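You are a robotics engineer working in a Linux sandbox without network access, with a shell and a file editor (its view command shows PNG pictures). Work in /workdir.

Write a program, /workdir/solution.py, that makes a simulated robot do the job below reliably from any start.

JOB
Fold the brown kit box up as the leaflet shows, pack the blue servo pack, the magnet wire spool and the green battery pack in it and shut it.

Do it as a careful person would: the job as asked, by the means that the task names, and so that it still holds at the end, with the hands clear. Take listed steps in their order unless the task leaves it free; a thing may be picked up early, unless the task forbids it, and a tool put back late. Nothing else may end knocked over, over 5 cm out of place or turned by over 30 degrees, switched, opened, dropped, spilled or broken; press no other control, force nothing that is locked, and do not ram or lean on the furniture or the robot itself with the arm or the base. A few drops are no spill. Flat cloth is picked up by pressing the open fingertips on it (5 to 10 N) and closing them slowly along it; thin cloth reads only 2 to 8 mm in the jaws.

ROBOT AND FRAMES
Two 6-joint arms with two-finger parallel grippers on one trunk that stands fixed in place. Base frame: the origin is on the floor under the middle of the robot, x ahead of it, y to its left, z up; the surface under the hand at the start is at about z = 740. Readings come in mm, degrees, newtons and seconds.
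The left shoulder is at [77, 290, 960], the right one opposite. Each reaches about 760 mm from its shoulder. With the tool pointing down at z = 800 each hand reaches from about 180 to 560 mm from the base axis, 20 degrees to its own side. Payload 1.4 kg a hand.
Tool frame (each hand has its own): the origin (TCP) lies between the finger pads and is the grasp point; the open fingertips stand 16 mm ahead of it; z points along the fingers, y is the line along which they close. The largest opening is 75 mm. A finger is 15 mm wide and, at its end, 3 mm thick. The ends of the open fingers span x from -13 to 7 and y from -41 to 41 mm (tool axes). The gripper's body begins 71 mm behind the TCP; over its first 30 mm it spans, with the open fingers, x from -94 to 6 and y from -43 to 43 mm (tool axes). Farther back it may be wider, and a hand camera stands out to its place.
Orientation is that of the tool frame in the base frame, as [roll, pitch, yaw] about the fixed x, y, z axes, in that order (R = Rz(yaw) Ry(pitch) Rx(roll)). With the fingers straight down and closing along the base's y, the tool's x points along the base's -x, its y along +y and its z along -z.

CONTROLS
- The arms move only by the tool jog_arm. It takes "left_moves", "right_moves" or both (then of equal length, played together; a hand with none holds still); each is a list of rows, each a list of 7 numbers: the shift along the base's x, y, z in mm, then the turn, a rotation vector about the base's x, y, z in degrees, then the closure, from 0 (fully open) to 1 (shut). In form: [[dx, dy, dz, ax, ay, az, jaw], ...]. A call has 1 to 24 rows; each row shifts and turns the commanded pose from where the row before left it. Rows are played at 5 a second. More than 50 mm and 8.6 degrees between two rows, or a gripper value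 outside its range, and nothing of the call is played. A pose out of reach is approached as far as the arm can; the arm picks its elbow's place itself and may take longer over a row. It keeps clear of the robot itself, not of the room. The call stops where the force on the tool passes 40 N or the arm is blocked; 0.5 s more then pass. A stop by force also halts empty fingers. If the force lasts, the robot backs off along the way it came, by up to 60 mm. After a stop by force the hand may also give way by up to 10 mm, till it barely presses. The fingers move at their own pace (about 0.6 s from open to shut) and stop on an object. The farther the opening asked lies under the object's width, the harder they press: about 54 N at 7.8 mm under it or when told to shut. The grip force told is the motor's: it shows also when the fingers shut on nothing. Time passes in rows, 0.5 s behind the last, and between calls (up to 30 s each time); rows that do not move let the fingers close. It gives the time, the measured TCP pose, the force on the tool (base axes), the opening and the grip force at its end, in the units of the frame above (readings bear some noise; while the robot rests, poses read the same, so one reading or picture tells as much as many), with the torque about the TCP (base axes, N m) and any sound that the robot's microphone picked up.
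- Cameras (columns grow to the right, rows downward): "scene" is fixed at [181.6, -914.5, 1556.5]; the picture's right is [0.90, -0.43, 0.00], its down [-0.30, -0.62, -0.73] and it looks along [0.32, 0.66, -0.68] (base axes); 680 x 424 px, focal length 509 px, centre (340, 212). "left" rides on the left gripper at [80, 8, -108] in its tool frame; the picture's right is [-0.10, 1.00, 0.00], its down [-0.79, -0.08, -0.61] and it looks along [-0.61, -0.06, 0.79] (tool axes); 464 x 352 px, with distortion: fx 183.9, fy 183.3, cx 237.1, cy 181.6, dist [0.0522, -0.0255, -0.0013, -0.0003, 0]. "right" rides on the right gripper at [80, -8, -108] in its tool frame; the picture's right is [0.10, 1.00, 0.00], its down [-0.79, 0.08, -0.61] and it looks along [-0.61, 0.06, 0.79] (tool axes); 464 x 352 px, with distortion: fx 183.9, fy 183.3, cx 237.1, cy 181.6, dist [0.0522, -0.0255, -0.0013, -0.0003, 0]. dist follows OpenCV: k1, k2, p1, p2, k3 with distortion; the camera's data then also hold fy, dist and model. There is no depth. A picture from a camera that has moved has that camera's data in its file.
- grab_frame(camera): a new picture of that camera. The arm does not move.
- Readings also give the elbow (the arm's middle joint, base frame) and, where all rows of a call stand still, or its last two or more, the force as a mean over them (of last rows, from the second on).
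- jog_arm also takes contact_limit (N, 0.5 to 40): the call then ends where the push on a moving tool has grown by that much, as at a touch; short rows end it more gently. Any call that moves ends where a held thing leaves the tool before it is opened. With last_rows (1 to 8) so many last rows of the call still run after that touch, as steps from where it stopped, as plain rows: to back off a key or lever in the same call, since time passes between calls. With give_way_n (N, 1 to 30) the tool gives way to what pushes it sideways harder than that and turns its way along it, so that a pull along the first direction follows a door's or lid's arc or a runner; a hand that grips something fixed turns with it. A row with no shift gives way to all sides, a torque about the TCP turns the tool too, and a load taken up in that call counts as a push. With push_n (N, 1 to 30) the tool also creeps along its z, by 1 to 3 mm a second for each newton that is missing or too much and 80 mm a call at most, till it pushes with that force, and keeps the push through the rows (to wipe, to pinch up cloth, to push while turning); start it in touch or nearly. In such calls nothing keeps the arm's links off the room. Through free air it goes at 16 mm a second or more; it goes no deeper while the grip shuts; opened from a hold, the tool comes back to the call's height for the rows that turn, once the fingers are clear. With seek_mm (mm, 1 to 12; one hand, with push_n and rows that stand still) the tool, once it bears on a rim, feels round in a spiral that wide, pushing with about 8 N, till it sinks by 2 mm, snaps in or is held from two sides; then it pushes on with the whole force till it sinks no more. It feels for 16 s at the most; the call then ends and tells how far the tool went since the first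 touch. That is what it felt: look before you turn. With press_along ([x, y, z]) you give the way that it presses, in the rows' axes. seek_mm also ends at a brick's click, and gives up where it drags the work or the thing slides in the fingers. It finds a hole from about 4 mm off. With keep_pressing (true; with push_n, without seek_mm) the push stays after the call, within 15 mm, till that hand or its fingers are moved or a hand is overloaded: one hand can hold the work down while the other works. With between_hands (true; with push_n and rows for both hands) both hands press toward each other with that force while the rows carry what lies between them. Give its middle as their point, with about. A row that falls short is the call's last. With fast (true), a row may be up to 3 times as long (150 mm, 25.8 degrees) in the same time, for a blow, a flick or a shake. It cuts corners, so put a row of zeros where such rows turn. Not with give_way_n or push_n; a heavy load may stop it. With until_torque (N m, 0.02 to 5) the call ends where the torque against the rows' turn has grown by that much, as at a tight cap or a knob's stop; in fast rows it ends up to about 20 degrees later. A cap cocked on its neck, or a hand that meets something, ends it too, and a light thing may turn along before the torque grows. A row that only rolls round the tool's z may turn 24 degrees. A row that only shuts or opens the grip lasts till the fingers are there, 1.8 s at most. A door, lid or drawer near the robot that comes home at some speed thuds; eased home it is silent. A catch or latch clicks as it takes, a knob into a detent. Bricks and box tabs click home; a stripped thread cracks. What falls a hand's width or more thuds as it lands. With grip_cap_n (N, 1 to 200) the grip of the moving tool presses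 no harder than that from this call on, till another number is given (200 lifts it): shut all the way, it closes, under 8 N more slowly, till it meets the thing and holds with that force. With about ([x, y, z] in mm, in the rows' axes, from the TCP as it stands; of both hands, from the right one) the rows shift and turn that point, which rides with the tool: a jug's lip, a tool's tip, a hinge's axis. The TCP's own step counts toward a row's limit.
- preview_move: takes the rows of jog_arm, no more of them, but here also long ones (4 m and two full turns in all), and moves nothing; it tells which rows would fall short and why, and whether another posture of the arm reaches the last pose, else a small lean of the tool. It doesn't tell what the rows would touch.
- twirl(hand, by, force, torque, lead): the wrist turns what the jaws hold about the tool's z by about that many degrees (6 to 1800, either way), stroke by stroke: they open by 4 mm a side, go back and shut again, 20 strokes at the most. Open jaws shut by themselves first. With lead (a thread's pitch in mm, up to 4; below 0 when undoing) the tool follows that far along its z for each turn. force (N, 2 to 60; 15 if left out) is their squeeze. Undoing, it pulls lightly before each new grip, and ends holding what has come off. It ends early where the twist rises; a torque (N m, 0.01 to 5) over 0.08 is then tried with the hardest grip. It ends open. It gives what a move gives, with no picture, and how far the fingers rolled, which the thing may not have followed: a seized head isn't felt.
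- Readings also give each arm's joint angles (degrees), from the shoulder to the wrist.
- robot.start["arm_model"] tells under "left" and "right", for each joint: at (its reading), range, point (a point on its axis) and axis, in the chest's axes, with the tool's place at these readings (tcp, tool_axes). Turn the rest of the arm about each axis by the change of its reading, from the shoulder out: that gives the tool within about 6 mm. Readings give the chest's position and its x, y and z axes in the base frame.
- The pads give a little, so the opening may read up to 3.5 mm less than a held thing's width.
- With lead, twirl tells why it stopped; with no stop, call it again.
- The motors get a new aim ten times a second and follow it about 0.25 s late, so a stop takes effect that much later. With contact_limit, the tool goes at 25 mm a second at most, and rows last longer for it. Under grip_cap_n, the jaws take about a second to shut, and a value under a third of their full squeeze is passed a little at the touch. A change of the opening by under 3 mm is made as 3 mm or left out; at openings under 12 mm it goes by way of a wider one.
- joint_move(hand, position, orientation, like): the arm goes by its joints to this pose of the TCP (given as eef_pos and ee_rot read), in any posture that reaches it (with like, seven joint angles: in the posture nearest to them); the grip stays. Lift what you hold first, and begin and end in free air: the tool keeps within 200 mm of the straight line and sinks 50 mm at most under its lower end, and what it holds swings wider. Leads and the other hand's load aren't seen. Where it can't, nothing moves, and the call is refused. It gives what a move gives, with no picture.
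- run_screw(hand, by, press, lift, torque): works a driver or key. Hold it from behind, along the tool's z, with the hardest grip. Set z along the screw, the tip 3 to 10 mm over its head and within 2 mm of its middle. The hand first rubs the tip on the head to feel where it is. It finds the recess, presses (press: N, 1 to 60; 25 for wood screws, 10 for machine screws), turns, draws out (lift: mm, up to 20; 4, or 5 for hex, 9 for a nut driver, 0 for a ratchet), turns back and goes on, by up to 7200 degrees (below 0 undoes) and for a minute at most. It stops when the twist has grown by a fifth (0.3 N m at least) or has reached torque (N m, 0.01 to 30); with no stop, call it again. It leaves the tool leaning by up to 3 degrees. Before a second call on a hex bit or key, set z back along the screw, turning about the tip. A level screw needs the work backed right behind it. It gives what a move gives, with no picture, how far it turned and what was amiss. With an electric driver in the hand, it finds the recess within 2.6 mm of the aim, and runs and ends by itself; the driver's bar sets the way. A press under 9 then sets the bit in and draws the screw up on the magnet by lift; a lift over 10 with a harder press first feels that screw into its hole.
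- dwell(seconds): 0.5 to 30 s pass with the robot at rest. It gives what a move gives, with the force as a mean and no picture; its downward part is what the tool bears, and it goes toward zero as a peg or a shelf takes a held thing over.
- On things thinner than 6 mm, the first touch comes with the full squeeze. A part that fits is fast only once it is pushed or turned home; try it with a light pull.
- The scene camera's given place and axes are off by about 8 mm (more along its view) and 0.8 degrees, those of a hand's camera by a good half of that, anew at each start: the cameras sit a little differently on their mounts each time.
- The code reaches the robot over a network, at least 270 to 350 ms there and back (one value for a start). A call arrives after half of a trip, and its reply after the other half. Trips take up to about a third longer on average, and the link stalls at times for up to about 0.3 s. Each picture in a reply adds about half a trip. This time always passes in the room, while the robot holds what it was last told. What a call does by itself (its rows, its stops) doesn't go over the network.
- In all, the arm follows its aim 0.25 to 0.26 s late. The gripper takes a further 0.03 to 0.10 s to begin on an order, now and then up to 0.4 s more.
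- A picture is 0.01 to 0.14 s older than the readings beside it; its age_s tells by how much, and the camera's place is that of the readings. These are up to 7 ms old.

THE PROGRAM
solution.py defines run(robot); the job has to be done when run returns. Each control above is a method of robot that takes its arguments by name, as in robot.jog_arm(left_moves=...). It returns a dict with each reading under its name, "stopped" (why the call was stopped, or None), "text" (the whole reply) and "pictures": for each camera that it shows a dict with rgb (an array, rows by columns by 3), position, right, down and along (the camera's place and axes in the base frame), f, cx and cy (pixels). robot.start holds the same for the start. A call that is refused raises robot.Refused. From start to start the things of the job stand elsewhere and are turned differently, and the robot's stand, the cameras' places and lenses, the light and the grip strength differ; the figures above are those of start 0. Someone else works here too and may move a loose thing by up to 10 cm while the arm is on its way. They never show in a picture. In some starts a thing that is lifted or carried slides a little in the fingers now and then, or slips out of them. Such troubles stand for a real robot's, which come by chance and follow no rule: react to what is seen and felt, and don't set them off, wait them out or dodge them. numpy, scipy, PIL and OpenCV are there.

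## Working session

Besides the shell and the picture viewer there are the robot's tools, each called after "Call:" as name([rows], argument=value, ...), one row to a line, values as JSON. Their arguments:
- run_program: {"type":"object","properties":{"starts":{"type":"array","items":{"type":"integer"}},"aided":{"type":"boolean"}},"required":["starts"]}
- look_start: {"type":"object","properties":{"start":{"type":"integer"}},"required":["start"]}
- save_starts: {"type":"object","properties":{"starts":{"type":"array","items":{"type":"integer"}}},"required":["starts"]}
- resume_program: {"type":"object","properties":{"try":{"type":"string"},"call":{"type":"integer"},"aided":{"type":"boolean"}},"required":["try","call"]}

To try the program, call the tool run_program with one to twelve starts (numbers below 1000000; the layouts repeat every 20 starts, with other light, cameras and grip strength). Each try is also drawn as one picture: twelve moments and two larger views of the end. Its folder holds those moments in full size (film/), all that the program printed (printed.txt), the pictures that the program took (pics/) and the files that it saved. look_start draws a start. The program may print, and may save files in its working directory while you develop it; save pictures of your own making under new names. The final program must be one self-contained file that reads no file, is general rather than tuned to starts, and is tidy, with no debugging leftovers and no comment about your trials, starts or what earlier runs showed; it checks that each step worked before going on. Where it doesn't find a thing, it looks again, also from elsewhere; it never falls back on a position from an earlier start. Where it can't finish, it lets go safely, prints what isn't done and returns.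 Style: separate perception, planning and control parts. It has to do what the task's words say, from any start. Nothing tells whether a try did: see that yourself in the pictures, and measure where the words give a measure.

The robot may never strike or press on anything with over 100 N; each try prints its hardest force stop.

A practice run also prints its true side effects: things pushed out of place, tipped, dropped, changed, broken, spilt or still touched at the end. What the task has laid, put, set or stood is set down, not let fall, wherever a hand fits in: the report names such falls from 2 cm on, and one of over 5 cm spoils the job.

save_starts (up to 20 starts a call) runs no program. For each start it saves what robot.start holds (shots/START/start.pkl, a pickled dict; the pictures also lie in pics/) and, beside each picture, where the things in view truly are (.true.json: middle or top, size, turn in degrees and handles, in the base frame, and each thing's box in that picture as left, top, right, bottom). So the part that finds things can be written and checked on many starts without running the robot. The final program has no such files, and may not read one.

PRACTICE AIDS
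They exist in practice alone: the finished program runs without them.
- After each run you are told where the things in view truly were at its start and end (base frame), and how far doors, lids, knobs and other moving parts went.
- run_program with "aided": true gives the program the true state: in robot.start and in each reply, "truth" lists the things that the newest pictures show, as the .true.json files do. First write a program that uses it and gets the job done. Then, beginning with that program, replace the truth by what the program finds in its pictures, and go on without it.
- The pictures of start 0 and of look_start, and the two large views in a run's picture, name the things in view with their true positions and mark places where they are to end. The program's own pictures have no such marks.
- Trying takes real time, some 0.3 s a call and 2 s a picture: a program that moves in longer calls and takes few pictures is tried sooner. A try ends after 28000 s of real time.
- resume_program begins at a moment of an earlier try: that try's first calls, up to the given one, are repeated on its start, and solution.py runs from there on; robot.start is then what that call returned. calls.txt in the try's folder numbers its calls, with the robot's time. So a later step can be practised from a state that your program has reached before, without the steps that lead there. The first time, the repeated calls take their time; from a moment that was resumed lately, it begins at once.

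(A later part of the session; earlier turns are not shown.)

View /workdir/runs/088_start108/film.png

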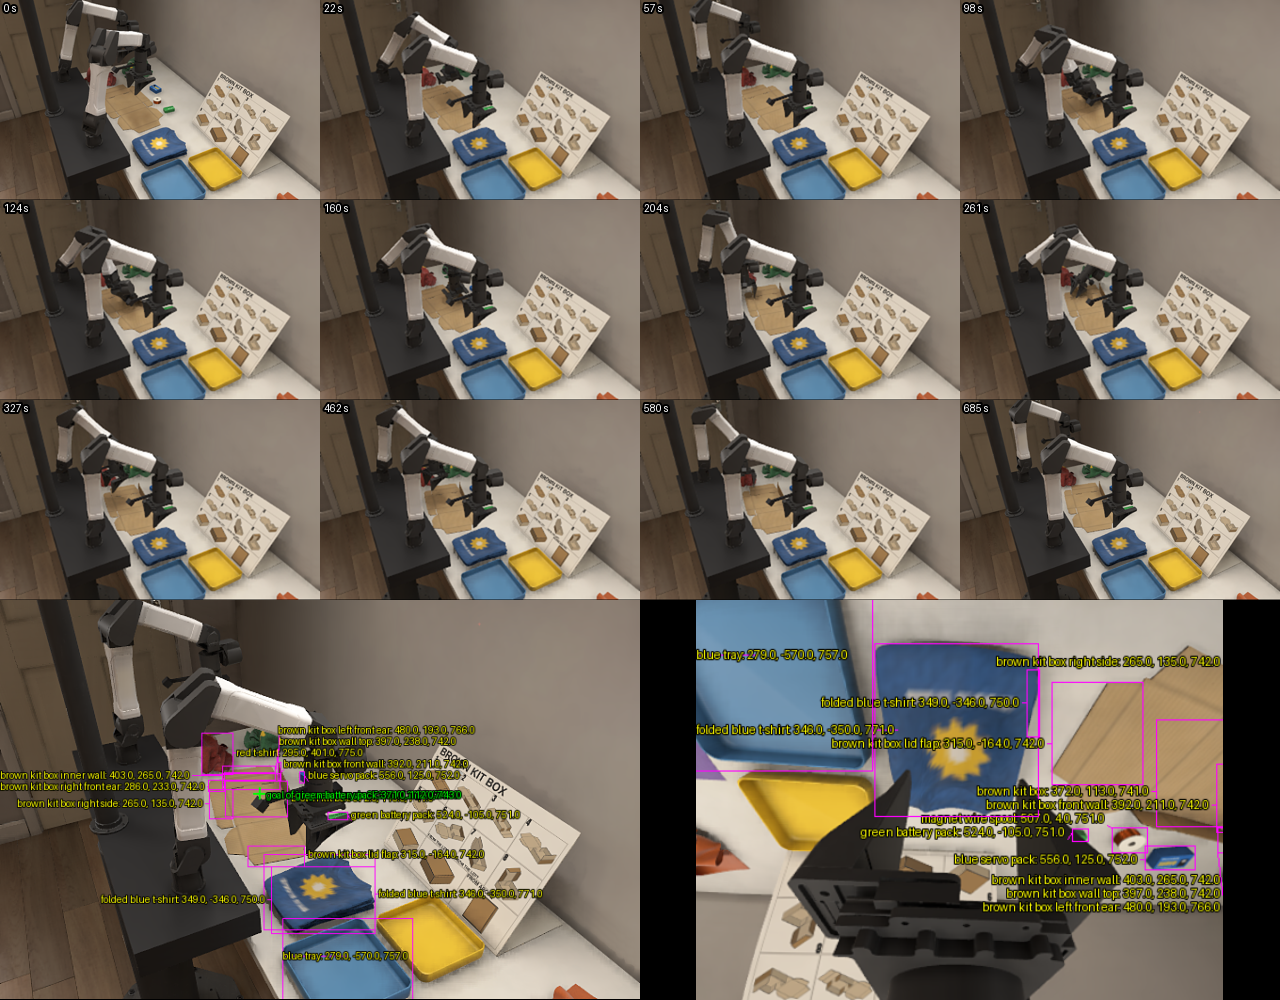

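View /workdir/runs/088_start110/film.png

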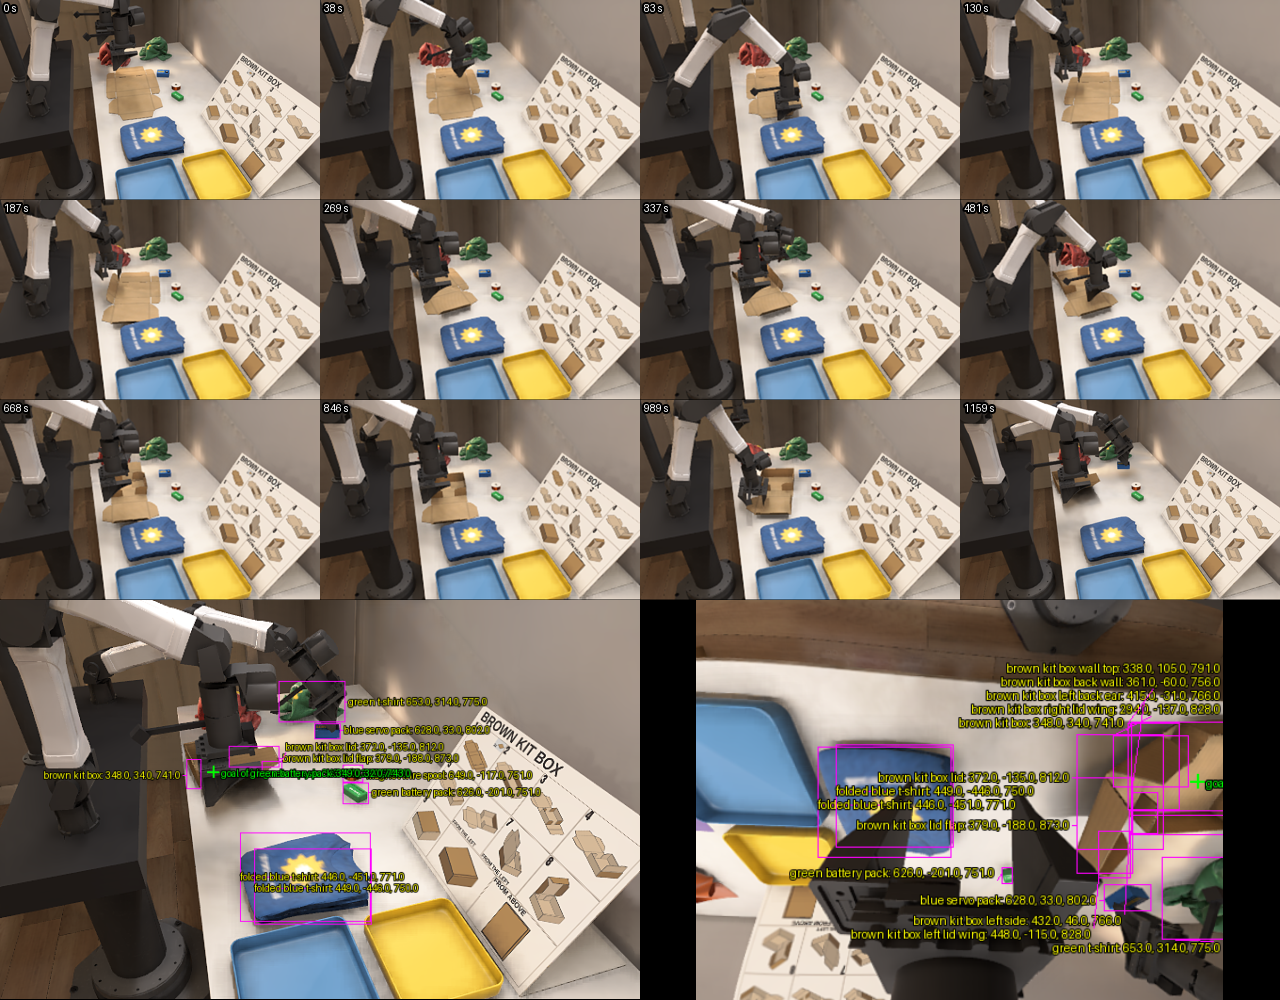

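```bash
cd /workdir; awk '{printf "%s:%s:%s ", $1,$2,substr($4,1,1)=="j"?(substr($4,3,1)=="g"?"J":"JM"):"G"; if(NF>4) printf "[%s] ", $0} END{print ""}' runs/088_start108/calls.txt; echo; tail -62 runs/088_start110/calls.txt | awk '{printf "%s:%s:%s ", $1,$2,substr($4,1,1)=="j"?(substr($4,3,1)=="g"?"J":"JM"):"G"; if(NF>4) printf "[%s] ", $0} END{print ""}'; cat runs/088_start108/pics/021_right.json; ls runs/088_start110/pics | tail -24; ls runs/088_start108/pics/*.png | xargs -n1 basename | tr '\n' ' '
```

```text
1:0.9:JM 2:3.0:J 3:4.1:JM 4:7.1:J 5:7.6:G 6:8.1:G 7:11.8:J 8:12.1:G 9:15.7:J 10:16.0:G 11:21.9:J 12:24.4:J 13:24.7:G 14:29.8:J 15:30.3:G 16:33.9:J 17:34.3:G 18:37.8:J 19:38.1:G 20:44.1:J 21:46.6:J 22:47.1:G 23:57.0:J 24:61.3:J 25:61.7:G 26:65.0:J 27:66.9:J 28:70.4:J 29:72.5:J 30:76.0:J 31:76.4:G 32:80.0:J 33:80.3:G 34:83.9:J 35:84.3:G 36:87.5:J 37:90.4:J 38:93.2:J 39:95.1:J 40:97.7:J 41:101.2:J 42:101.6:G 43:103.9:J 44:104.3:G 45:107.4:J 46:110.3:J 47:113.1:J 48:115.0:J 49:116.5:J 50:122.0:J 51:124.5:J 52:128.3:J 53:128.7:G 54:131.4:J 55:131.8:G 56:135.3:J 57:138.2:J 58:140.1:J 59:141.8:J 60:147.4:J 61:149.1:J 62:152.8:J 63:153.2:G 64:156.0:J 65:156.3:G 66:159.6:J 67:162.4:J 68:164.4:J 69:166.0:J 70:171.5:J 71:175.3:J 72:175.6:G 73:182.5:J 74:182.9:G 75:186.0:J 76:188.7:J 77:192.0:J 78:192.4:G 79:199.0:J 80:200.0:J 81:200.4:G 82:204.4:J 83:207.4:J 84:212.1:J 85:212.4:G 86:218.7:J 87:219.0:G 88:222.2:J 89:225.1:J 90:228.0:J 91:229.8:J 92:232.6:J 93:236.1:J 94:236.5:G 95:241.8:J 96:242.2:G 97:247.1:J 98:247.5:G 99:250.7:J 100:253.6:J 101:256.5:J 102:258.4:J 103:261.0:J 104:264.7:J 105:265.1:G 106:270.1:J 107:270.4:G 108:275.3:J 109:275.7:G 110:278.8:J 111:281.8:J 112:284.7:J 113:286.8:J 114:289.6:J 115:293.0:J 116:293.4:G 117:298.5:J 118:298.8:G 119:303.7:J 120:304.1:G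 121:307.3:J 122:310.2:J 123:313.1:J 124:314.9:J 125:317.6:J 126:321.2:J 127:321.6:G 128:326.4:J 129:327.1:G 130:334.7:J 131:335.0:G 132:338.1:J 133:340.1:J 134:343.4:J 135:343.7:G 136:350.4:J 137:351.5:J 138:351.9:G 139:355.1:J 140:357.9:J 141:360.9:J 142:363.0:J 143:365.8:J 144:369.3:J 145:369.7:G 146:375.0:J 147:375.4:G 148:380.7:J 149:381.1:G 150:384.2:J 151:387.4:J 152:390.3:J 153:392.3:J 154:395.1:J 155:398.6:J 156:398.9:G 157:404.3:J 158:404.7:G 159:409.9:J 160:410.3:G 161:413.4:J 162:416.2:J 163:419.1:J 164:421.3:J 165:424.0:J 166:427.5:J 167:427.8:G 168:433.1:J 169:433.6:G 170:438.8:J 171:439.2:G 172:442.4:J 173:445.3:J 174:448.2:J 175:450.2:J 176:452.8:J 177:456.3:J 178:456.7:G 179:461.9:J 180:462.3:G 181:467.5:J 182:467.9:G 183:471.0:J 184:473.9:J 185:476.8:J 186:478.6:J 187:481.9:J 188:485.3:J 189:485.7:G 190:491.1:J 191:491.5:G 192:496.5:J 193:496.9:G 194:500.1:J 195:502.9:J 196:505.8:J 197:507.9:J 198:510.5:J 199:514.0:J 200:514.4:G 201:519.2:J 202:519.6:G 203:524.5:J 204:524.8:G 205:528.1:J 206:531.0:J 207:533.9:J 208:535.7:J 209:538.4:J 210:541.9:J 211:542.2:G 212:547.2:J 213:547.5:G 214:552.3:J 215:552.8:G 216:556.0:J 217:558.8:J 218:561.8:J 219:563.7:J 220:566.4:J 221:569.9:J 222:570.2:G 223:575.0:J 224:575.4:G 225:580.1:J 226:580.5:G 227:583.7:J 228:586.5:J 229:589.4:J 230:591.5:J 231:594.7:J 232:598.2:J 233:598.6:G 234:603.4:J 235:603.8:G 236:611.5:J 237:611.8:G 238:615.0:J 239:616.6:J 240:620.1:J 241:620.5:G 242:626.9:J 243:628.1:J 244:628.5:G 245:631.7:J 246:634.5:J 247:637.4:J 248:639.4:J 249:642.2:J 250:645.6:J 251:646.0:G 252:650.0:J 253:650.4:G 254:655.5:J 255:656.0:G 256:659.1:J 257:662.1:J 258:665.0:J 259:667.1:J 260:669.9:J 261:673.4:J 262:673.7:G 263:679.0:J 264:679.5:G 265:682.2:J 266:685.0:J 

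386:1004.1:J 387:1007.0:J 388:1008.9:J 389:1010.3:J 390:1016.0:J 391:1017.3:J 392:1020.8:J 393:1021.1:G 394:1029.3:J 395:1033.0:J 396:1033.3:G 397:1039.3:J 398:1044.4:J 399:1047.7:J 400:1048.1:G 401:1052.3:J 402:1052.7:G 403:1055.4:J 404:1058.1:J 405:1058.5:G 406:1062.5:J 407:1065.1:J 408:1070.9:J 409:1072.4:J 410:1075.0:J 411:1075.4:G 412:1079.7:J 413:1080.0:G 414:1086.0:J 415:1087.9:J 416:1091.7:J 417:1092.1:G 418:1094.7:J 419:1098.0:J 420:1103.1:J 421:1107.6:J 422:1108.0:G 423:1110.3:J 424:1112.8:J 425:1115.1:J 426:1116.4:J 427:1119.5:J 428:1119.8:G 429:1121.9:J 430:1124.6:J 431:1126.7:J 432:1129.8:J 433:1131.6:J 434:1133.9:J 435:1135.8:J 436:1137.3:J 437:1139.1:J 438:1141.6:J 439:1143.3:J 440:1144.8:J 441:1146.8:J 442:1149.3:J 443:1151.0:J 444:1152.5:J 445:1154.5:J 446:1157.1:J 447:1158.8:J 
{"position": [350.8, -276.3, 967.2], "right": [-0.9091, 0.412, -0.0618], "down": [0.2339, 0.6275, 0.7426], "along": [0.3448, 0.6607, -0.6668], "f": 183.9, "cx": 237.1, "cy": 181.6, "fy": 183.3, "dist": [0.0522, -0.0255, -0.0013, -0.0003, 0], "model": "radial", "age_s": 0.025}435_right.json
435_right.png
437_right.json
437_right.png
445_right.json
445_right.png
448_left.json
448_left.png
453_left.json
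453_left.png
455_left.json
455_left.png
458_right.json
458_right.png
464_right.json
464_right.png
466_right.json
466_right.png
470_right.json
470_right.png
476_left.json
476_left.png
482_left.json
482_left.png
000_left.png 000_right.png 000_scene.png 006_scene.png 007_left.png 009_left.png 012_left.png 016_left.png 019_right.png 021_right.png 024_right.png 028_right.png 032_left.png 041_left.png 043_left.png 046_left.png 055_left.png 058_left.png 070_left.png 073_left.png 083_left.png 085_left.png 094_left.png 097_left.png 101_left.png 105_left.png 110_left.png 113_left.png 121_left.png 123_left.png 126_left.png 134_left.png 136_left.png 139_left.png 147_left.png 149_left.png 151_left.png 159_left.png 161_left.png 164_left.png 168_left.png 172_left.png 180_left.png 182_left.png 184_left.png 192_left.png 194_left.png 196_left.png 204_left.png 206_left.png 209_left.png 216_left.png 219_left.png 221_left.png 228_left.png 231_left.png 233_left.png 240_left.png 243_left.png 245_left.png 252_left.png 255_left.png 257_left.png 264_left.png 266_left.png 269_left.png 276_left.png 278_left.png 281_left.png 285_left.png 288_left.png 296_left.png 298_left.png 300_left.png 307_left.png 309_left.png 
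```

```bash
cd /workdir; cat src/e2_steps.py
```

```text
# =====================================================================================================
# Planning: the poses of the steps, in the box frame
# =====================================================================================================

@dataclass(frozen=True)
class Crease(Step):
    """A crease that is folded from the flat.  spot is its middle, out points along the flap.  Card springs back,
    so once it rests above steep it is bent to overfold, and has to come to rest at enough."""
    panel: str
    spot: np.ndarray
    out: np.ndarray
    length: float
    half_span: float
    overfold: float
    enough: float
    steep: float = 34.0
    light_grip: float = 11.0
    firm_grip: float = 16.0

    @property
    def ranges(self):
        return (-self.half_span, 0, self.half_span, 1), (-28, 0, 28, 7)

    @property
    def along(self):
        return np.cross(Z, self.out)

    def radial(self, angle):
        return self.out * cos(angle) + Z * sin(angle)

    def normal(self, angle):
        return Z * cos(angle) - self.out * sin(angle)

    def pose(self, facing, slide, roll, inside, lean, gap, force=None):
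        """The jaws across the crease, the inner fingertip on the card, the hand leant the way that the flap folds."""
        axes = turn(self.out, roll) @ tool_axes(heading(self.along) + facing)
        place = self.spot - inside * self.out + scaled(self.along, slide) + CARD * Z
        return Pose(place, turn(-self.along, lean) @ axes, finger_point(axes, -self.out, gap), gap, force)

    def poses(self, *values):
        """A flap that points at the robot takes some more room, as the arm's aim has to keep off its body."""
        inside = FULL_GAP - 8 - self.length
        planted = self.pose(*values, inside - 15 * (self.out[0] < 0), 0, FULL_GAP, -24 * Z - 6 * self.out)
        return [self.pose(*values, inside, 0, FULL_GAP).raised(HOVER), planted,
                self.pose(*values, 10, 40, 50, -22 * Z - 6 * self.out), self.pose(*values, inside + 10, 47, 25, -14 * Z)]


PAD_REACH = 40.0    # how far up a finger the edge of a flap may lie


def planting(c, start):
    """How far inside a crease the fingertip is planted, for the jaws to span a flap that stands at this angle."""
    rise = c.length * sin(start)
    span = np.sqrt((FULL_GAP - 8) ** 2 - rise ** 2 + min(rise, PAD_REACH) ** 2)
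    return min(span - max(c.length * cos(start), 0) - CARD * sin(start), c.length)


def lifting_path(c, inside, start, steep):
    """Angles, leans and openings that lift a flap between a planted fingertip and the other finger's pad, with its
    edge sticking to the pad, until the hand can lean no farther or the flap stands steep to the jaws."""
    angle = np.arange(start, 170.0)
    x, z = inside + c.length * cos(angle), c.length * sin(angle)
    held = min(z[0], PAD_REACH)
    gap = np.sqrt(np.maximum(x * x + z * z - held ** 2, 1))
    lean = np.degrees(np.arctan2(z, x) - np.arctan2(held, gap))
    count = max(np.argmax((lean > 45) | (angle - lean > steep) | (angle > c.overfold)), 1)
    return angle[:count], lean[:count], gap[:count]


def bending_path(c, inside, start, first_lean):
    """The same for pushing a steep flap over by closing the jaws."""
    angle = np.linspace(start, c.overfold, 40)
    lean = np.interp(angle, (start, (start + c.overfold) / 2), (first_lean, 42))
    between = angle - lean
    on_pad = inside * cos(lean) + c.length * cos(between) + CARD * sin(between)
    on_tip = (inside * sin(angle) + CARD) / np.maximum(sin(between), 0.3)
    return angle, lean, np.minimum.accumulate(np.where(between < 90, on_pad, on_tip))


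def in_rows(path, pace):
    """A path's values at even steps of so many degrees or mm."""
    _, leans, gaps = path
    way = np.cumsum(np.maximum(np.diff(leans, prepend=leans[0]), -np.diff(gaps, prepend=gaps[0]))) / pace
    return [[np.interp(step, way, values) for values in path] for step in np.linspace(0, way[-1], int(way[-1]) + 2)[1:]]


class Pinch:
    """One stroke on a flap that stands at the angle start.  A fingertip is planted inside the crease, and the other
    finger lifts the flap's edge as the jaws close and the hand leans; a flap that is steep enough is then pushed
    right over.  Its paths list angle, lean and opening."""

    def __init__(self, c, start, inside=None):
        self.crease, self.low, bend = c, start < 22, start > c.steep
        self.inside = inside or (12 if start < 8 else planting(c, start))
        lifting = lifting_path(c, self.inside, start, 55 if bend else 70)
        self.first, self.lifting = [path[0] for path in lifting], in_rows(lifting, 7)
        self.bending = in_rows(bending_path(c, self.inside, *self.lifting[-1][:2]), 4) if bend else []
        self.rest = max(sprung_back((self.lifting + self.bending)[-1][0]), start)


def sprung_back(angle):
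    """Where a crease comes to rest after it was bent to an angle."""
    return 0.6 * (angle - 13)


EAR_OVERFOLD, EAR_ENOUGH = 166.0, 83.0


@dataclass(frozen=True)
class Ear(Step):
    """An ear of a standing side wall; side and end tell at which corner of the box."""
    panel: str
    side: int
    end: int
    kinds, ranges = (90, -90), ((0, 0, 45, 10),)

    @property
    def wall(self):
        return PANELS[self.panel].parent

    @property
    def hands(self):
        return ("left",) if self.end > 0 else ("right",)

    def pose(self, facing, head_start, angle, wall=86.0, gap=0.0, radius=None):
        """The ear between the fingers.  The hand may begin turned ahead of the ear, to spare its wrist."""
        sense = self.side * self.end
        tilt = turn(self.side * Y, 90 - wall)
        radius = radius or (42 if self.end * facing > 0 else 50)
        place = vec(0, self.end * 71.2, 29) + apply(turn(Z, sense * angle), self.end * radius * Y)
        axes = tool_axes(facing + sense * np.maximum(min(angle, 158), head_start))
        return Pose(vec(self.side * 84, 0, 0) + apply(tilt, place), tilt @ axes, FINGERTIP, gap)

    def astride(self, facing, head_start, start, wall=86.0):
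        """The open fingers on both sides of an ear that stands at the angle start."""
        pose = self.pose(facing, head_start, start, 88, 32 + 0.45 * np.max(head_start - start, initial=0))
        pose.place = self.pose(facing, head_start, start, wall).place + self.side * 2 * X
        return pose

    def poses(self, *values):
        return [self.astride(*values, 0).raised(HOVER)] + [self.pose(*values, angle) for angle in (0, 45, 75, 105, 135, EAR_OVERFOLD)]


HOOKED = 48.0    # with so much curl, the inner wall can be pressed down from above


def radial(angle):
    """Along a panel at the front that stands at this angle."""
    return vec(0, cos(angle), sin(angle))


@dataclass(frozen=True)
class Front(Step):
    """A stroke on the front wall, which rests at the angle wall, and on the inner wall; curl is the sum of the two
    folds between them.  A lean above 0 takes the hand's top out of the box."""
    wall: float
    curl: float
    ranges = (-10, 0, 10, 4), (-20, 0, 20, 10)

    @staticmethod
    def corner(wall):
        return vec(0, 74.5, CARD / 2) + 49.2 * radial(wall)

    @classmethod
    def edge(cls, wall, curl):
        return cls.corner(wall) + 6.6 * radial(wall + 0.3 * curl) + 45.7 * radial(wall + curl)

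    @staticmethod
    def hand(values, tip, side, lean, gap, force=None):
        """With the tip of its finger on this side along y at a place; for side 0, with the middle between the tips."""
        facing, slide, roll = values
        axes = turn(Y, roll) @ tool_axes(facing)
        return Pose(tip + scaled(X, slide), turn(-X, lean) @ axes, finger_point(axes, side * Y, gap), gap, force)

    def ready(self, values):
        """Just short of the card."""
        raise NotImplementedError

    def path(self, values):
        raise NotImplementedError

    def hover(self, values):
        return self.ready(values).raised(max(self.edge(self.wall, self.curl)[2] + 30, HOVER))

    def poses(self, *values):
        path = self.path(values)
        return [self.hover(values), self.ready(values), *path[::-(len(path) // 3 + 1)]]


class Peeling(Front):
    """The outer finger's pad lifts the inner wall's edge off the table by friction."""

    def pose(self, values, wall, clear=0.0):
        tip = (self.edge(wall, wall / 2) - CARD / 2 * Z) * vec(1, 1, 0.85) + clear * Y
        return self.hand(values, tip, 1, 8, 30, -np.interp(wall, (20, 30, 46), (10, 5, 2)) * Y * (clear == 0))

    def ready(self, values):
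        return self.pose(values, 0, 10)

    def path(self, values):
        return [self.pose(values, wall) for wall in range(4, 50, 4)]


class Raising(Front):
    """The shut fingers push the wall square: a straight one near its edge, a hooked one at its corner."""

    def pose(self, values, wall, clear=0.0):
        if self.curl > HOOKED:
            end, angle, push = self.corner(wall), wall, np.interp(wall, (20, 86), (3, 7.5))
        else:
            end, angle, push = self.edge(wall, self.curl + 8), wall + self.curl + 8, 2.8
        slope = max(angle, 68)
        tip = end - min(12, end[2] - 3) * radial(slope) + 4.3 * radial(slope - 90) + clear * Y
        force = push * radial(angle + 90) - 2.5 * ramp(angle, 65, 20) * radial(angle)
        return self.hand(values, tip, 0, 42, 0, force * (clear == 0))

    def ready(self, values):
        return self.pose(values, self.wall - 6 * (self.curl < HOOKED), 20)

    def path(self, values):
        return [self.pose(values, wall) for wall in np.linspace(self.wall + 9, 90, 8)]


class Hooking(Front):
    """The inner wall is gripped, and turned far inward while the front wall is laid on the table."""

    def pose(self, values, wall, angle, gap=0.0, force=None):
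        tip = self.edge(wall, angle - wall) - 21 * radial(angle) - 6 * cos(values[0]) * X
        return self.hand(values, tip, 0, np.clip(90 - angle, -46, 44), gap, force)

    def astride(self, values):
        return self.pose(values, self.wall, self.wall + self.curl, 42)

    def ready(self, values):
        return self.astride(values).backed(40)

    def path(self, values):
        steps = (self.wall, min(self.wall, 12), 2), (self.wall + self.curl, 85, 136), (0, 6, 10)
        rows = zip(*[np.interp(np.linspace(0, 1, 22), (0, 0.4, 1), column) for column in steps])
        return [self.pose(values, wall, angle, 0, -press * Z) for wall, angle, press in rows]


class Tucking(Front):
    """The inner fingertip presses the hooked inner wall over the ears and down against them, while the outer finger
    backs the front wall.  The fingers work near one end, so that the hand's heel can then press the other end home."""
    ranges = (-4, 0, 4, 4), (-15, 0, 15, 10)
    # the angles of inner and front wall, the tip's way from the edge, lean, opening, force inward and downward
    course = vec((135, 60, 13, 42, 52, 1, 1), (158, 66, 13, 42, 49, 1.5, 2.8), (175, 73, 13, 40, 44, 2, 3.6),
                 (191, 80, 13, 28, 40, 2.5, 4.2), (211, 85, 12, 14, 37, 1.6, 6.5), (234, 88, 10, 3, 30, 1, 5),
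                 (252, 90, 9, 0, 22, 1, 4), (270, 90, 9, 0, 9, 1, 4))

    def hand(self, values, tip, *others):
        return super().hand(values, tip - 52 * cos(values[0]) * X, *others)

    def pose(self, values, angle, clear=0.0):
        wall, inset, lean, gap, inward, downward = (np.interp(angle, self.course[:, 0], column) for column in self.course.T[1:])
        wall = max(min(wall, angle - self.curl), self.wall)
        tip = self.edge(wall, angle - wall) - inset * radial(angle) - (CARD / 2 + clear) * radial(angle + 90)
        return self.hand(values, tip, -1, lean, max(gap, 54 * (clear > 0)), -(inward * Y + downward * Z) * (clear == 0))

    def ready(self, values):
        return self.pose(values, self.wall + self.curl, 18)

    def path(self, values):
        return [self.pose(values, angle) for angle in np.arange(270, min(self.wall + self.curl, 200), -11)[::-1]]

    def pressing(self, values, force):
        facing, slide, roll = values
        pose = self.hand((facing, slide, 22 * cos(facing) + 0 * roll), vec(0, 71.5, 20), 0, 0, 0)
        return Pose(pose.place + apply(pose.axes, HEEL - FINGERTIP), pose.axes, HEEL, 0, -force * Z)

    def parting(self, values):
        return [self.hand(values, vec(0, 74, 22), 0, 0, 70), self.hand(values, vec(0, 82, 95), 0, 12, 70)]

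    def poses(self, *values):
        return [*super().poses(*values), self.pressing(values, 32), self.parting(values)[-1]]


def front_stroke(wall, curl):
    """What is to be done next to a front wall that rests so."""
    if curl > HOOKED:
        return Tucking(wall, curl) if wall > np.interp(curl, (83, 96), (9, 38)) else Raising(wall, curl)
    if wall + curl > 34:
        return Hooking(wall, curl)
    return Raising(wall, curl) if Front.edge(wall, max(curl, 0))[2] > 13 else Peeling(wall, curl)


@dataclass(frozen=True)
class Lid(Step):
    """A stroke on the back wall, the lid and its flap, which rest at these angles.  The angle of a pose is the sum of
    the first two folds; the back wall stops at a right angle."""
    wall: float
    lid: float
    flap: float
    hands, ranges = ("right",), ((-35, 0, 35, 4), (-20, 0, 20, 8))

    @property
    def start(self):
        return self.wall + self.lid

    @staticmethod
    def radial(angle):
        return vec(0, -cos(angle), sin(angle))

    @staticmethod
    def normal(angle):
        return vec(0, sin(angle), cos(angle))

    def corner(self, angle):
        """The flap's crease.  The lid's own crease takes more of the turn once it has been bent."""
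        wall = min(self.wall + np.interp(self.lid, (8, 30), (0.86, 0.64)) * (angle - self.start), 90)
        return vec(0, -74.5, CARD / 2) + 49.2 * self.radial(wall) + 139 * self.radial(angle)

    @staticmethod
    def hand(values, tip, side, lean, gap, force=None):
        """With the tip of its finger on this side along y at a place; for side 0, with the middle between the tips."""
        facing, slide, roll = values
        axes = turn(-X, lean) @ turn(Y, roll) @ tool_axes(facing)
        return Pose(tip + scaled(X, slide), axes, finger_point(axes, side * Y, gap), gap, force)


class Lifting(Lid):
    """The creased flap is taken between the jaws and bent past square, so that it can be tucked in later with little
    force.  It is pulled as it rises, so that the back wall folds, not the lid."""
    end, lean = 66.0, 24.0

    def pose(self, values, angle, lean):
        force = self.normal(angle) + 3 * self.radial(angle) if angle > self.start else -2 * Z
        return self.hand(values, self.corner(angle) + 16 * self.normal(lean), 0, lean, 0, force)

    def astride(self, values):
        overhang = 40 * cos(self.start + self.flap)
        return self.hand(values, self.corner(self.start) + 14 * Z - (overhang / 2 + 4) * Y, 0, 0, abs(overhang) + 28)

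    def poses(self, *values):
        return [self.astride(values).raised(HOVER), self.pose(values, self.start, self.lean), self.pose(values, self.end, self.lean)]


class Pushing(Lid):
    """The shut fingers get under the lifted lid and push it until the back wall is square."""
    end = 101.0

    def pose(self, values, angle, clear=0.0):
        lean = np.interp(angle, (15, 45, 110), (-54, -40, -36))
        slope = max(angle, 110 + lean)
        tip = self.corner(angle) - 22 * self.radial(slope) - (CARD + clear) * self.normal(slope)
        return self.hand(values, np.maximum(tip, (0, -np.inf, 10)), -1, lean, 0, 1.5 * self.normal(angle) * (clear == 0))

    def ready(self, values):
        return self.pose(values, self.start, 24)

    def path(self, values):
        return [self.pose(values, angle) for angle in np.linspace(self.start, self.end, int(abs(self.end - self.start) / 4) + 2)]

    def poses(self, *values):
        return [self.ready(values).backed(40).raised(self.corner(self.start)[2] + 50), self.ready(values), self.pose(values, self.end)]


class Shutting(Pushing):
    """The fore fingertip pushes the lid over by its flap, which also presses the box on the table, until the rear one
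    bears on the lid.  The flap is drawn in and stood on the front wall, and from there squeezed into the box.  The
    overlap is the rear fingertip's way from the flap's crease."""
    end, overlap, inside, outside = 124.0, 52.0, 61.0, 74.5

    @property
    def landing(self):
        """Where along y the flap's edge would come down."""
        return -74.5 - 49.2 * cos(self.wall) + norm(139 * self.radial(0) + 40 * self.radial(self.flap))

    def pose(self, values, angle, clear=0.0):
        slope = angle + self.flap + 10 * ramp(angle, max(self.start, 55), max(self.start + 15, 90))
        tip = self.corner(angle) + 27 * self.radial(slope) - (CARD / 2 + clear) * self.normal(slope)
        force = np.interp(angle, (35, 100), (0.5, 1.8)) * self.normal(angle) - 3 * ramp(angle, 58, 85) * self.radial(angle)
        return self.hand(values, tip, 1, np.interp(angle, (100, self.end), (-40, -22)), 56, force * (clear == 0) * (self.lid < 25))

    def bearing(self, values, angle, overlap, tilt, gap, forward, down):
        """The rear fingertip on the lid, with the hand tilted against the lid's normal."""
        tip = self.corner(angle) - overlap * self.radial(angle) - CARD * self.normal(angle)
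        return self.hand(values, tip, -1, angle + tilt - 180, gap, forward * Y - down * Z)

    def lowering(self, values):
        return [self.bearing(values, angle, overlap, 31, 56, forward, down) for angle, overlap, forward, down in
                ((130, 41, 0.5, 3), (136, 39, 0.9, 2.4), (142, 37, 1.2, 1.8), (148, 37, 1.2, 1.5), (153, 40, 1.2, 1.5))]

    def drawing(self, values, overlap):
        """The jaws open to get at the flap near its edge, where it takes the least force."""
        return [self.bearing(values, angle, overlap - less, tilt, gap, forward, 1.2) for angle, less, tilt, gap, forward in
                ((155, 10, 26, 75, 0.5), (156, 0, 29, 75, -0.3), (157, 0, 34, 68, -0.9), (158, 0, 39, 61, -1.4),
                 (161, 0, 38, 60, -1.5), (164, 0, 36, 59, -1.5))]

    def squeezing(self, values, overlap, way):
        return self.bearing(values, 166, overlap, 33, 59 - way, -1.2, 9)

    def pressing(self, values, angle, force):
        return self.bearing(values, angle, 48, -6, 58, 0, force)

    def overlook(self, values):
        return self.hand(values, vec(0, 56, 125), 1, 5, 50)

    def poses(self, *values):
        return [*super().poses(*values), self.pose(values, 95), self.drawing(values, self.overlap)[-1],
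                self.squeezing(values, self.overlap, 0), self.overlook(values), self.pressing(values, 180, 10)]


@dataclass(frozen=True)
class Hold(Step):
    """The shut fingers press the card down, within spread of a spot; the kind tells the spot's y."""
    kinds: tuple = field()
    spread: tuple
    force: float

    @property
    def ranges(self):
        return [(-s, 0, s, 3) for s in self.spread] + [(-170, 0, 170, 1), (-28, 0, 28, 4), (-28, 0, 28, 4)]

    def poses(self, spot, x, y, yaw, lean_x, lean_y):
        pose = Pose(scaled(X, x) + scaled(Y, spot + y) + CARD * Z, tool_axes(yaw, scaled(X, lean_x) + scaled(Y, lean_y)),
                    FINGERTIP, 0, -self.force * Z)
        return [pose.raised(HOVER), pose]


class LidHold(Hold):
    """It keeps clear of where the flap gets to when the back wall is pushed square."""

    def obstacles(self, frame):
        return [Slab(patch(frame.to_base(vec(*[(x, y, 0) for x in (-78, 78) for y in (-75, 0)]))), 212, 170)]


@dataclass(frozen=True)
class Tow(Step):
    """A standing flap is pinched, and the box slid from one frame to another.  The kind tells the flap's crease,
    its angle, and which way the hand faces."""
    kinds: tuple = field()
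    start: Frame
    goal: Frame
    ranges = (-25, 0, 25, 3), (-25, 0, 25, 5)

    def grip(self, kind, slide, lean, shut=True):
        c, angle, facing = kind
        height = max(c.length * sin(angle) - 18, 12)
        face, edge = height * cos(angle) / sin(angle), c.length * cos(angle)
        place = c.spot + (face + edge) * (0.22 if shut else 0.5) * c.out + scaled(c.along, slide) + height * Z
        return Pose(place, tool_axes(heading(c.along) + facing) @ turn(Y, lean), FINGERTIP, 0 if shut else abs(edge - face) + 32)

    def poses(self, *values):
        astride = self.grip(*values, False)
        arrived = astride.moved(self.goal, self.start)
        return [astride.raised(HOVER), astride, arrived, arrived.raised(HOVER)]


@dataclass(frozen=True)
class Carry(Step):
    """A part is taken from one frame and set down near another, with a margin round it; the kind tells how the jaws
    are turned to it at either.  The hand leans about the line of closing, and at first a little across it."""
    part: Part
    source: Frame
    target: Frame
    leeway: tuple
    margin: float
    kinds: tuple = field()

    @property
    def ranges(self):
        along, across, turning = self.leeway
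        spin = (-180, 0, 180, 0) if self.part.round else (-6, 0, 6, 3)
        return (-25, 0, 52, 8), (-7, 0, 7, 8), spin, (-along, 0, along, 6), (-across, 0, across, 6), (-turning, 0, turning, 4)

    def grip(self, place, yaw, lean, cross, gap):
        ahead = apply(turn(Z, yaw), -X)
        axes = turn(ahead, cross) @ tool_axes(yaw) @ turn(Y, -lean)
        tips = place - scaled(ahead, 8 * np.tan(np.radians(lean - 25))) + scaled(Z, 4 + gap / 2 * np.abs(sin(cross)))
        return Pose(tips, axes, FINGERTIP, gap)

    def taking(self, kind, lean, cross, spin, *_):
        """In the source's frame."""
        return self.grip(ZERO, kind[0] + spin, lean, cross, min(self.part.span(kind[0]) + 24, FULL_GAP))

    def setting(self, kind, lean, _cross, _spin, x, y, yaw):
        """In the target's frame."""
        place = scaled(X, x) + scaled(Y, y)
        pose = self.grip(place, kind[1] + yaw, lean, 0 * lean, self.part.span(kind[0]) + 1)
        foot, out = self.part.outline()
        pose.load = place[..., None, :] + apply(turn(Z, yaw + kind[1] - kind[0])[..., None, :, :], foot + self.margin * out) + 10 * Z
        return pose

    def arrival(self, kind, *values):
        """The part's frame in the target's when it has been set down."""
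        *_, x, y, yaw = values
        return Frame(vec(x, y, 0), float(yaw) + kind[1] - kind[0])

    def poses(self, *values):
        taking, setting = self.taking(*values).moved(self.source, self.target), self.setting(*values)
        return [taking.raised(HOVER), taking, setting.raised(HOVER + 8), setting]


def plan_carry(site, part, source, berth):
    """The carry that takes a part to its berth, and its stance.  A part that is too far off or ill turned for that
    is first brought nearer."""
    def rated(carry, hands=None):
        return carry, choose(Site(site.chains, carry.target, site.slabs), carry, hands)

    across = ((0, 0), (0, 180)) if part.round else ((0, 0), (0, 180), (180, 0), (180, 180))
    direct = rated(Carry(part, source, berth, (4, 4, 60 if part.round else 6), 0, across))
    if direct[1].room > 2:
        return direct
    options = [direct]
    if room_to_slabs(site.slabs, berth.to_base(part.outline()[0] + 10 * Z)) < -4:
        middle = berth.carrying(part.berth.relative(Frame(CARD * Z, 0)))
        options.append(rated(Carry(part, source, middle, (48, 34, 90), 2, across)))
    for hand in HANDS:
        way = (source.origin - SHOULDER[hand]) * vec(1, 1, 0)
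        nearer = Frame(source.origin - way * (1 - min(460 / norm(way), 0.9)), source.yaw)
        for facings in ((0, 180), (90, 270))[:2 - part.round]:
            options.append(rated(Carry(part, source, nearer, (60, 60, 60), 18, tuple((f, f) for f in facings)), [hand]))
    return max(options, key=lambda option: min(option[1].room, 16) - 9 * (option[0].kinds[0][0] == 90))
```

```bash
cd /workdir; python - <<'E'
import cv2,numpy as np
def mont(d,names,out,cols=3):
    ims=[]
    for n in names:
        im=cv2.imread(f'{d}/pics/{n}.png'); im=cv2.resize(im,(580,440)); cv2.putText(im,n,(5,20),0,0.7,(0,255,255),2); ims.append(im)
    while len(ims)%cols: ims.append(ims[0]*0)
    cv2.imwrite(out,np.vstack([np.hstack(ims[i:i+cols]) for i in range(0,len(ims),cols)]))
mont('runs/088_start108',['094_left','101_left','105_left','110_left','113_left','121_left','123_left','126_left','134_left'],'view/a.png')
mont('runs/088_start110',['448_left','453_left','455_left','464_right','466_right','470_right','476_left','482_left'],'view/b.png')
E
ls runs/088_start108/film; ls runs/088_start110/pics/*.png | tail -20 | xargs -n1 basename | tr '\n' ' '
```

```text
00_0s.png
01_22s.png
02_57s.png
03_98s.png
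04_124s.png
05_160s.png
06_204s.png
07_261s.png
08_327s.png
09_462s.png
10_580s.png
11_685s.png
396_right.png 401_right.png 403_right.png 413_right.png 415_right.png 424_right.png 426_right.png 428_right.png 435_right.png 437_right.png 445_right.png 448_left.png 453_left.png 455_left.png 458_right.png 464_right.png 466_right.png 470_right.png 476_left.png 482_left.png 
```

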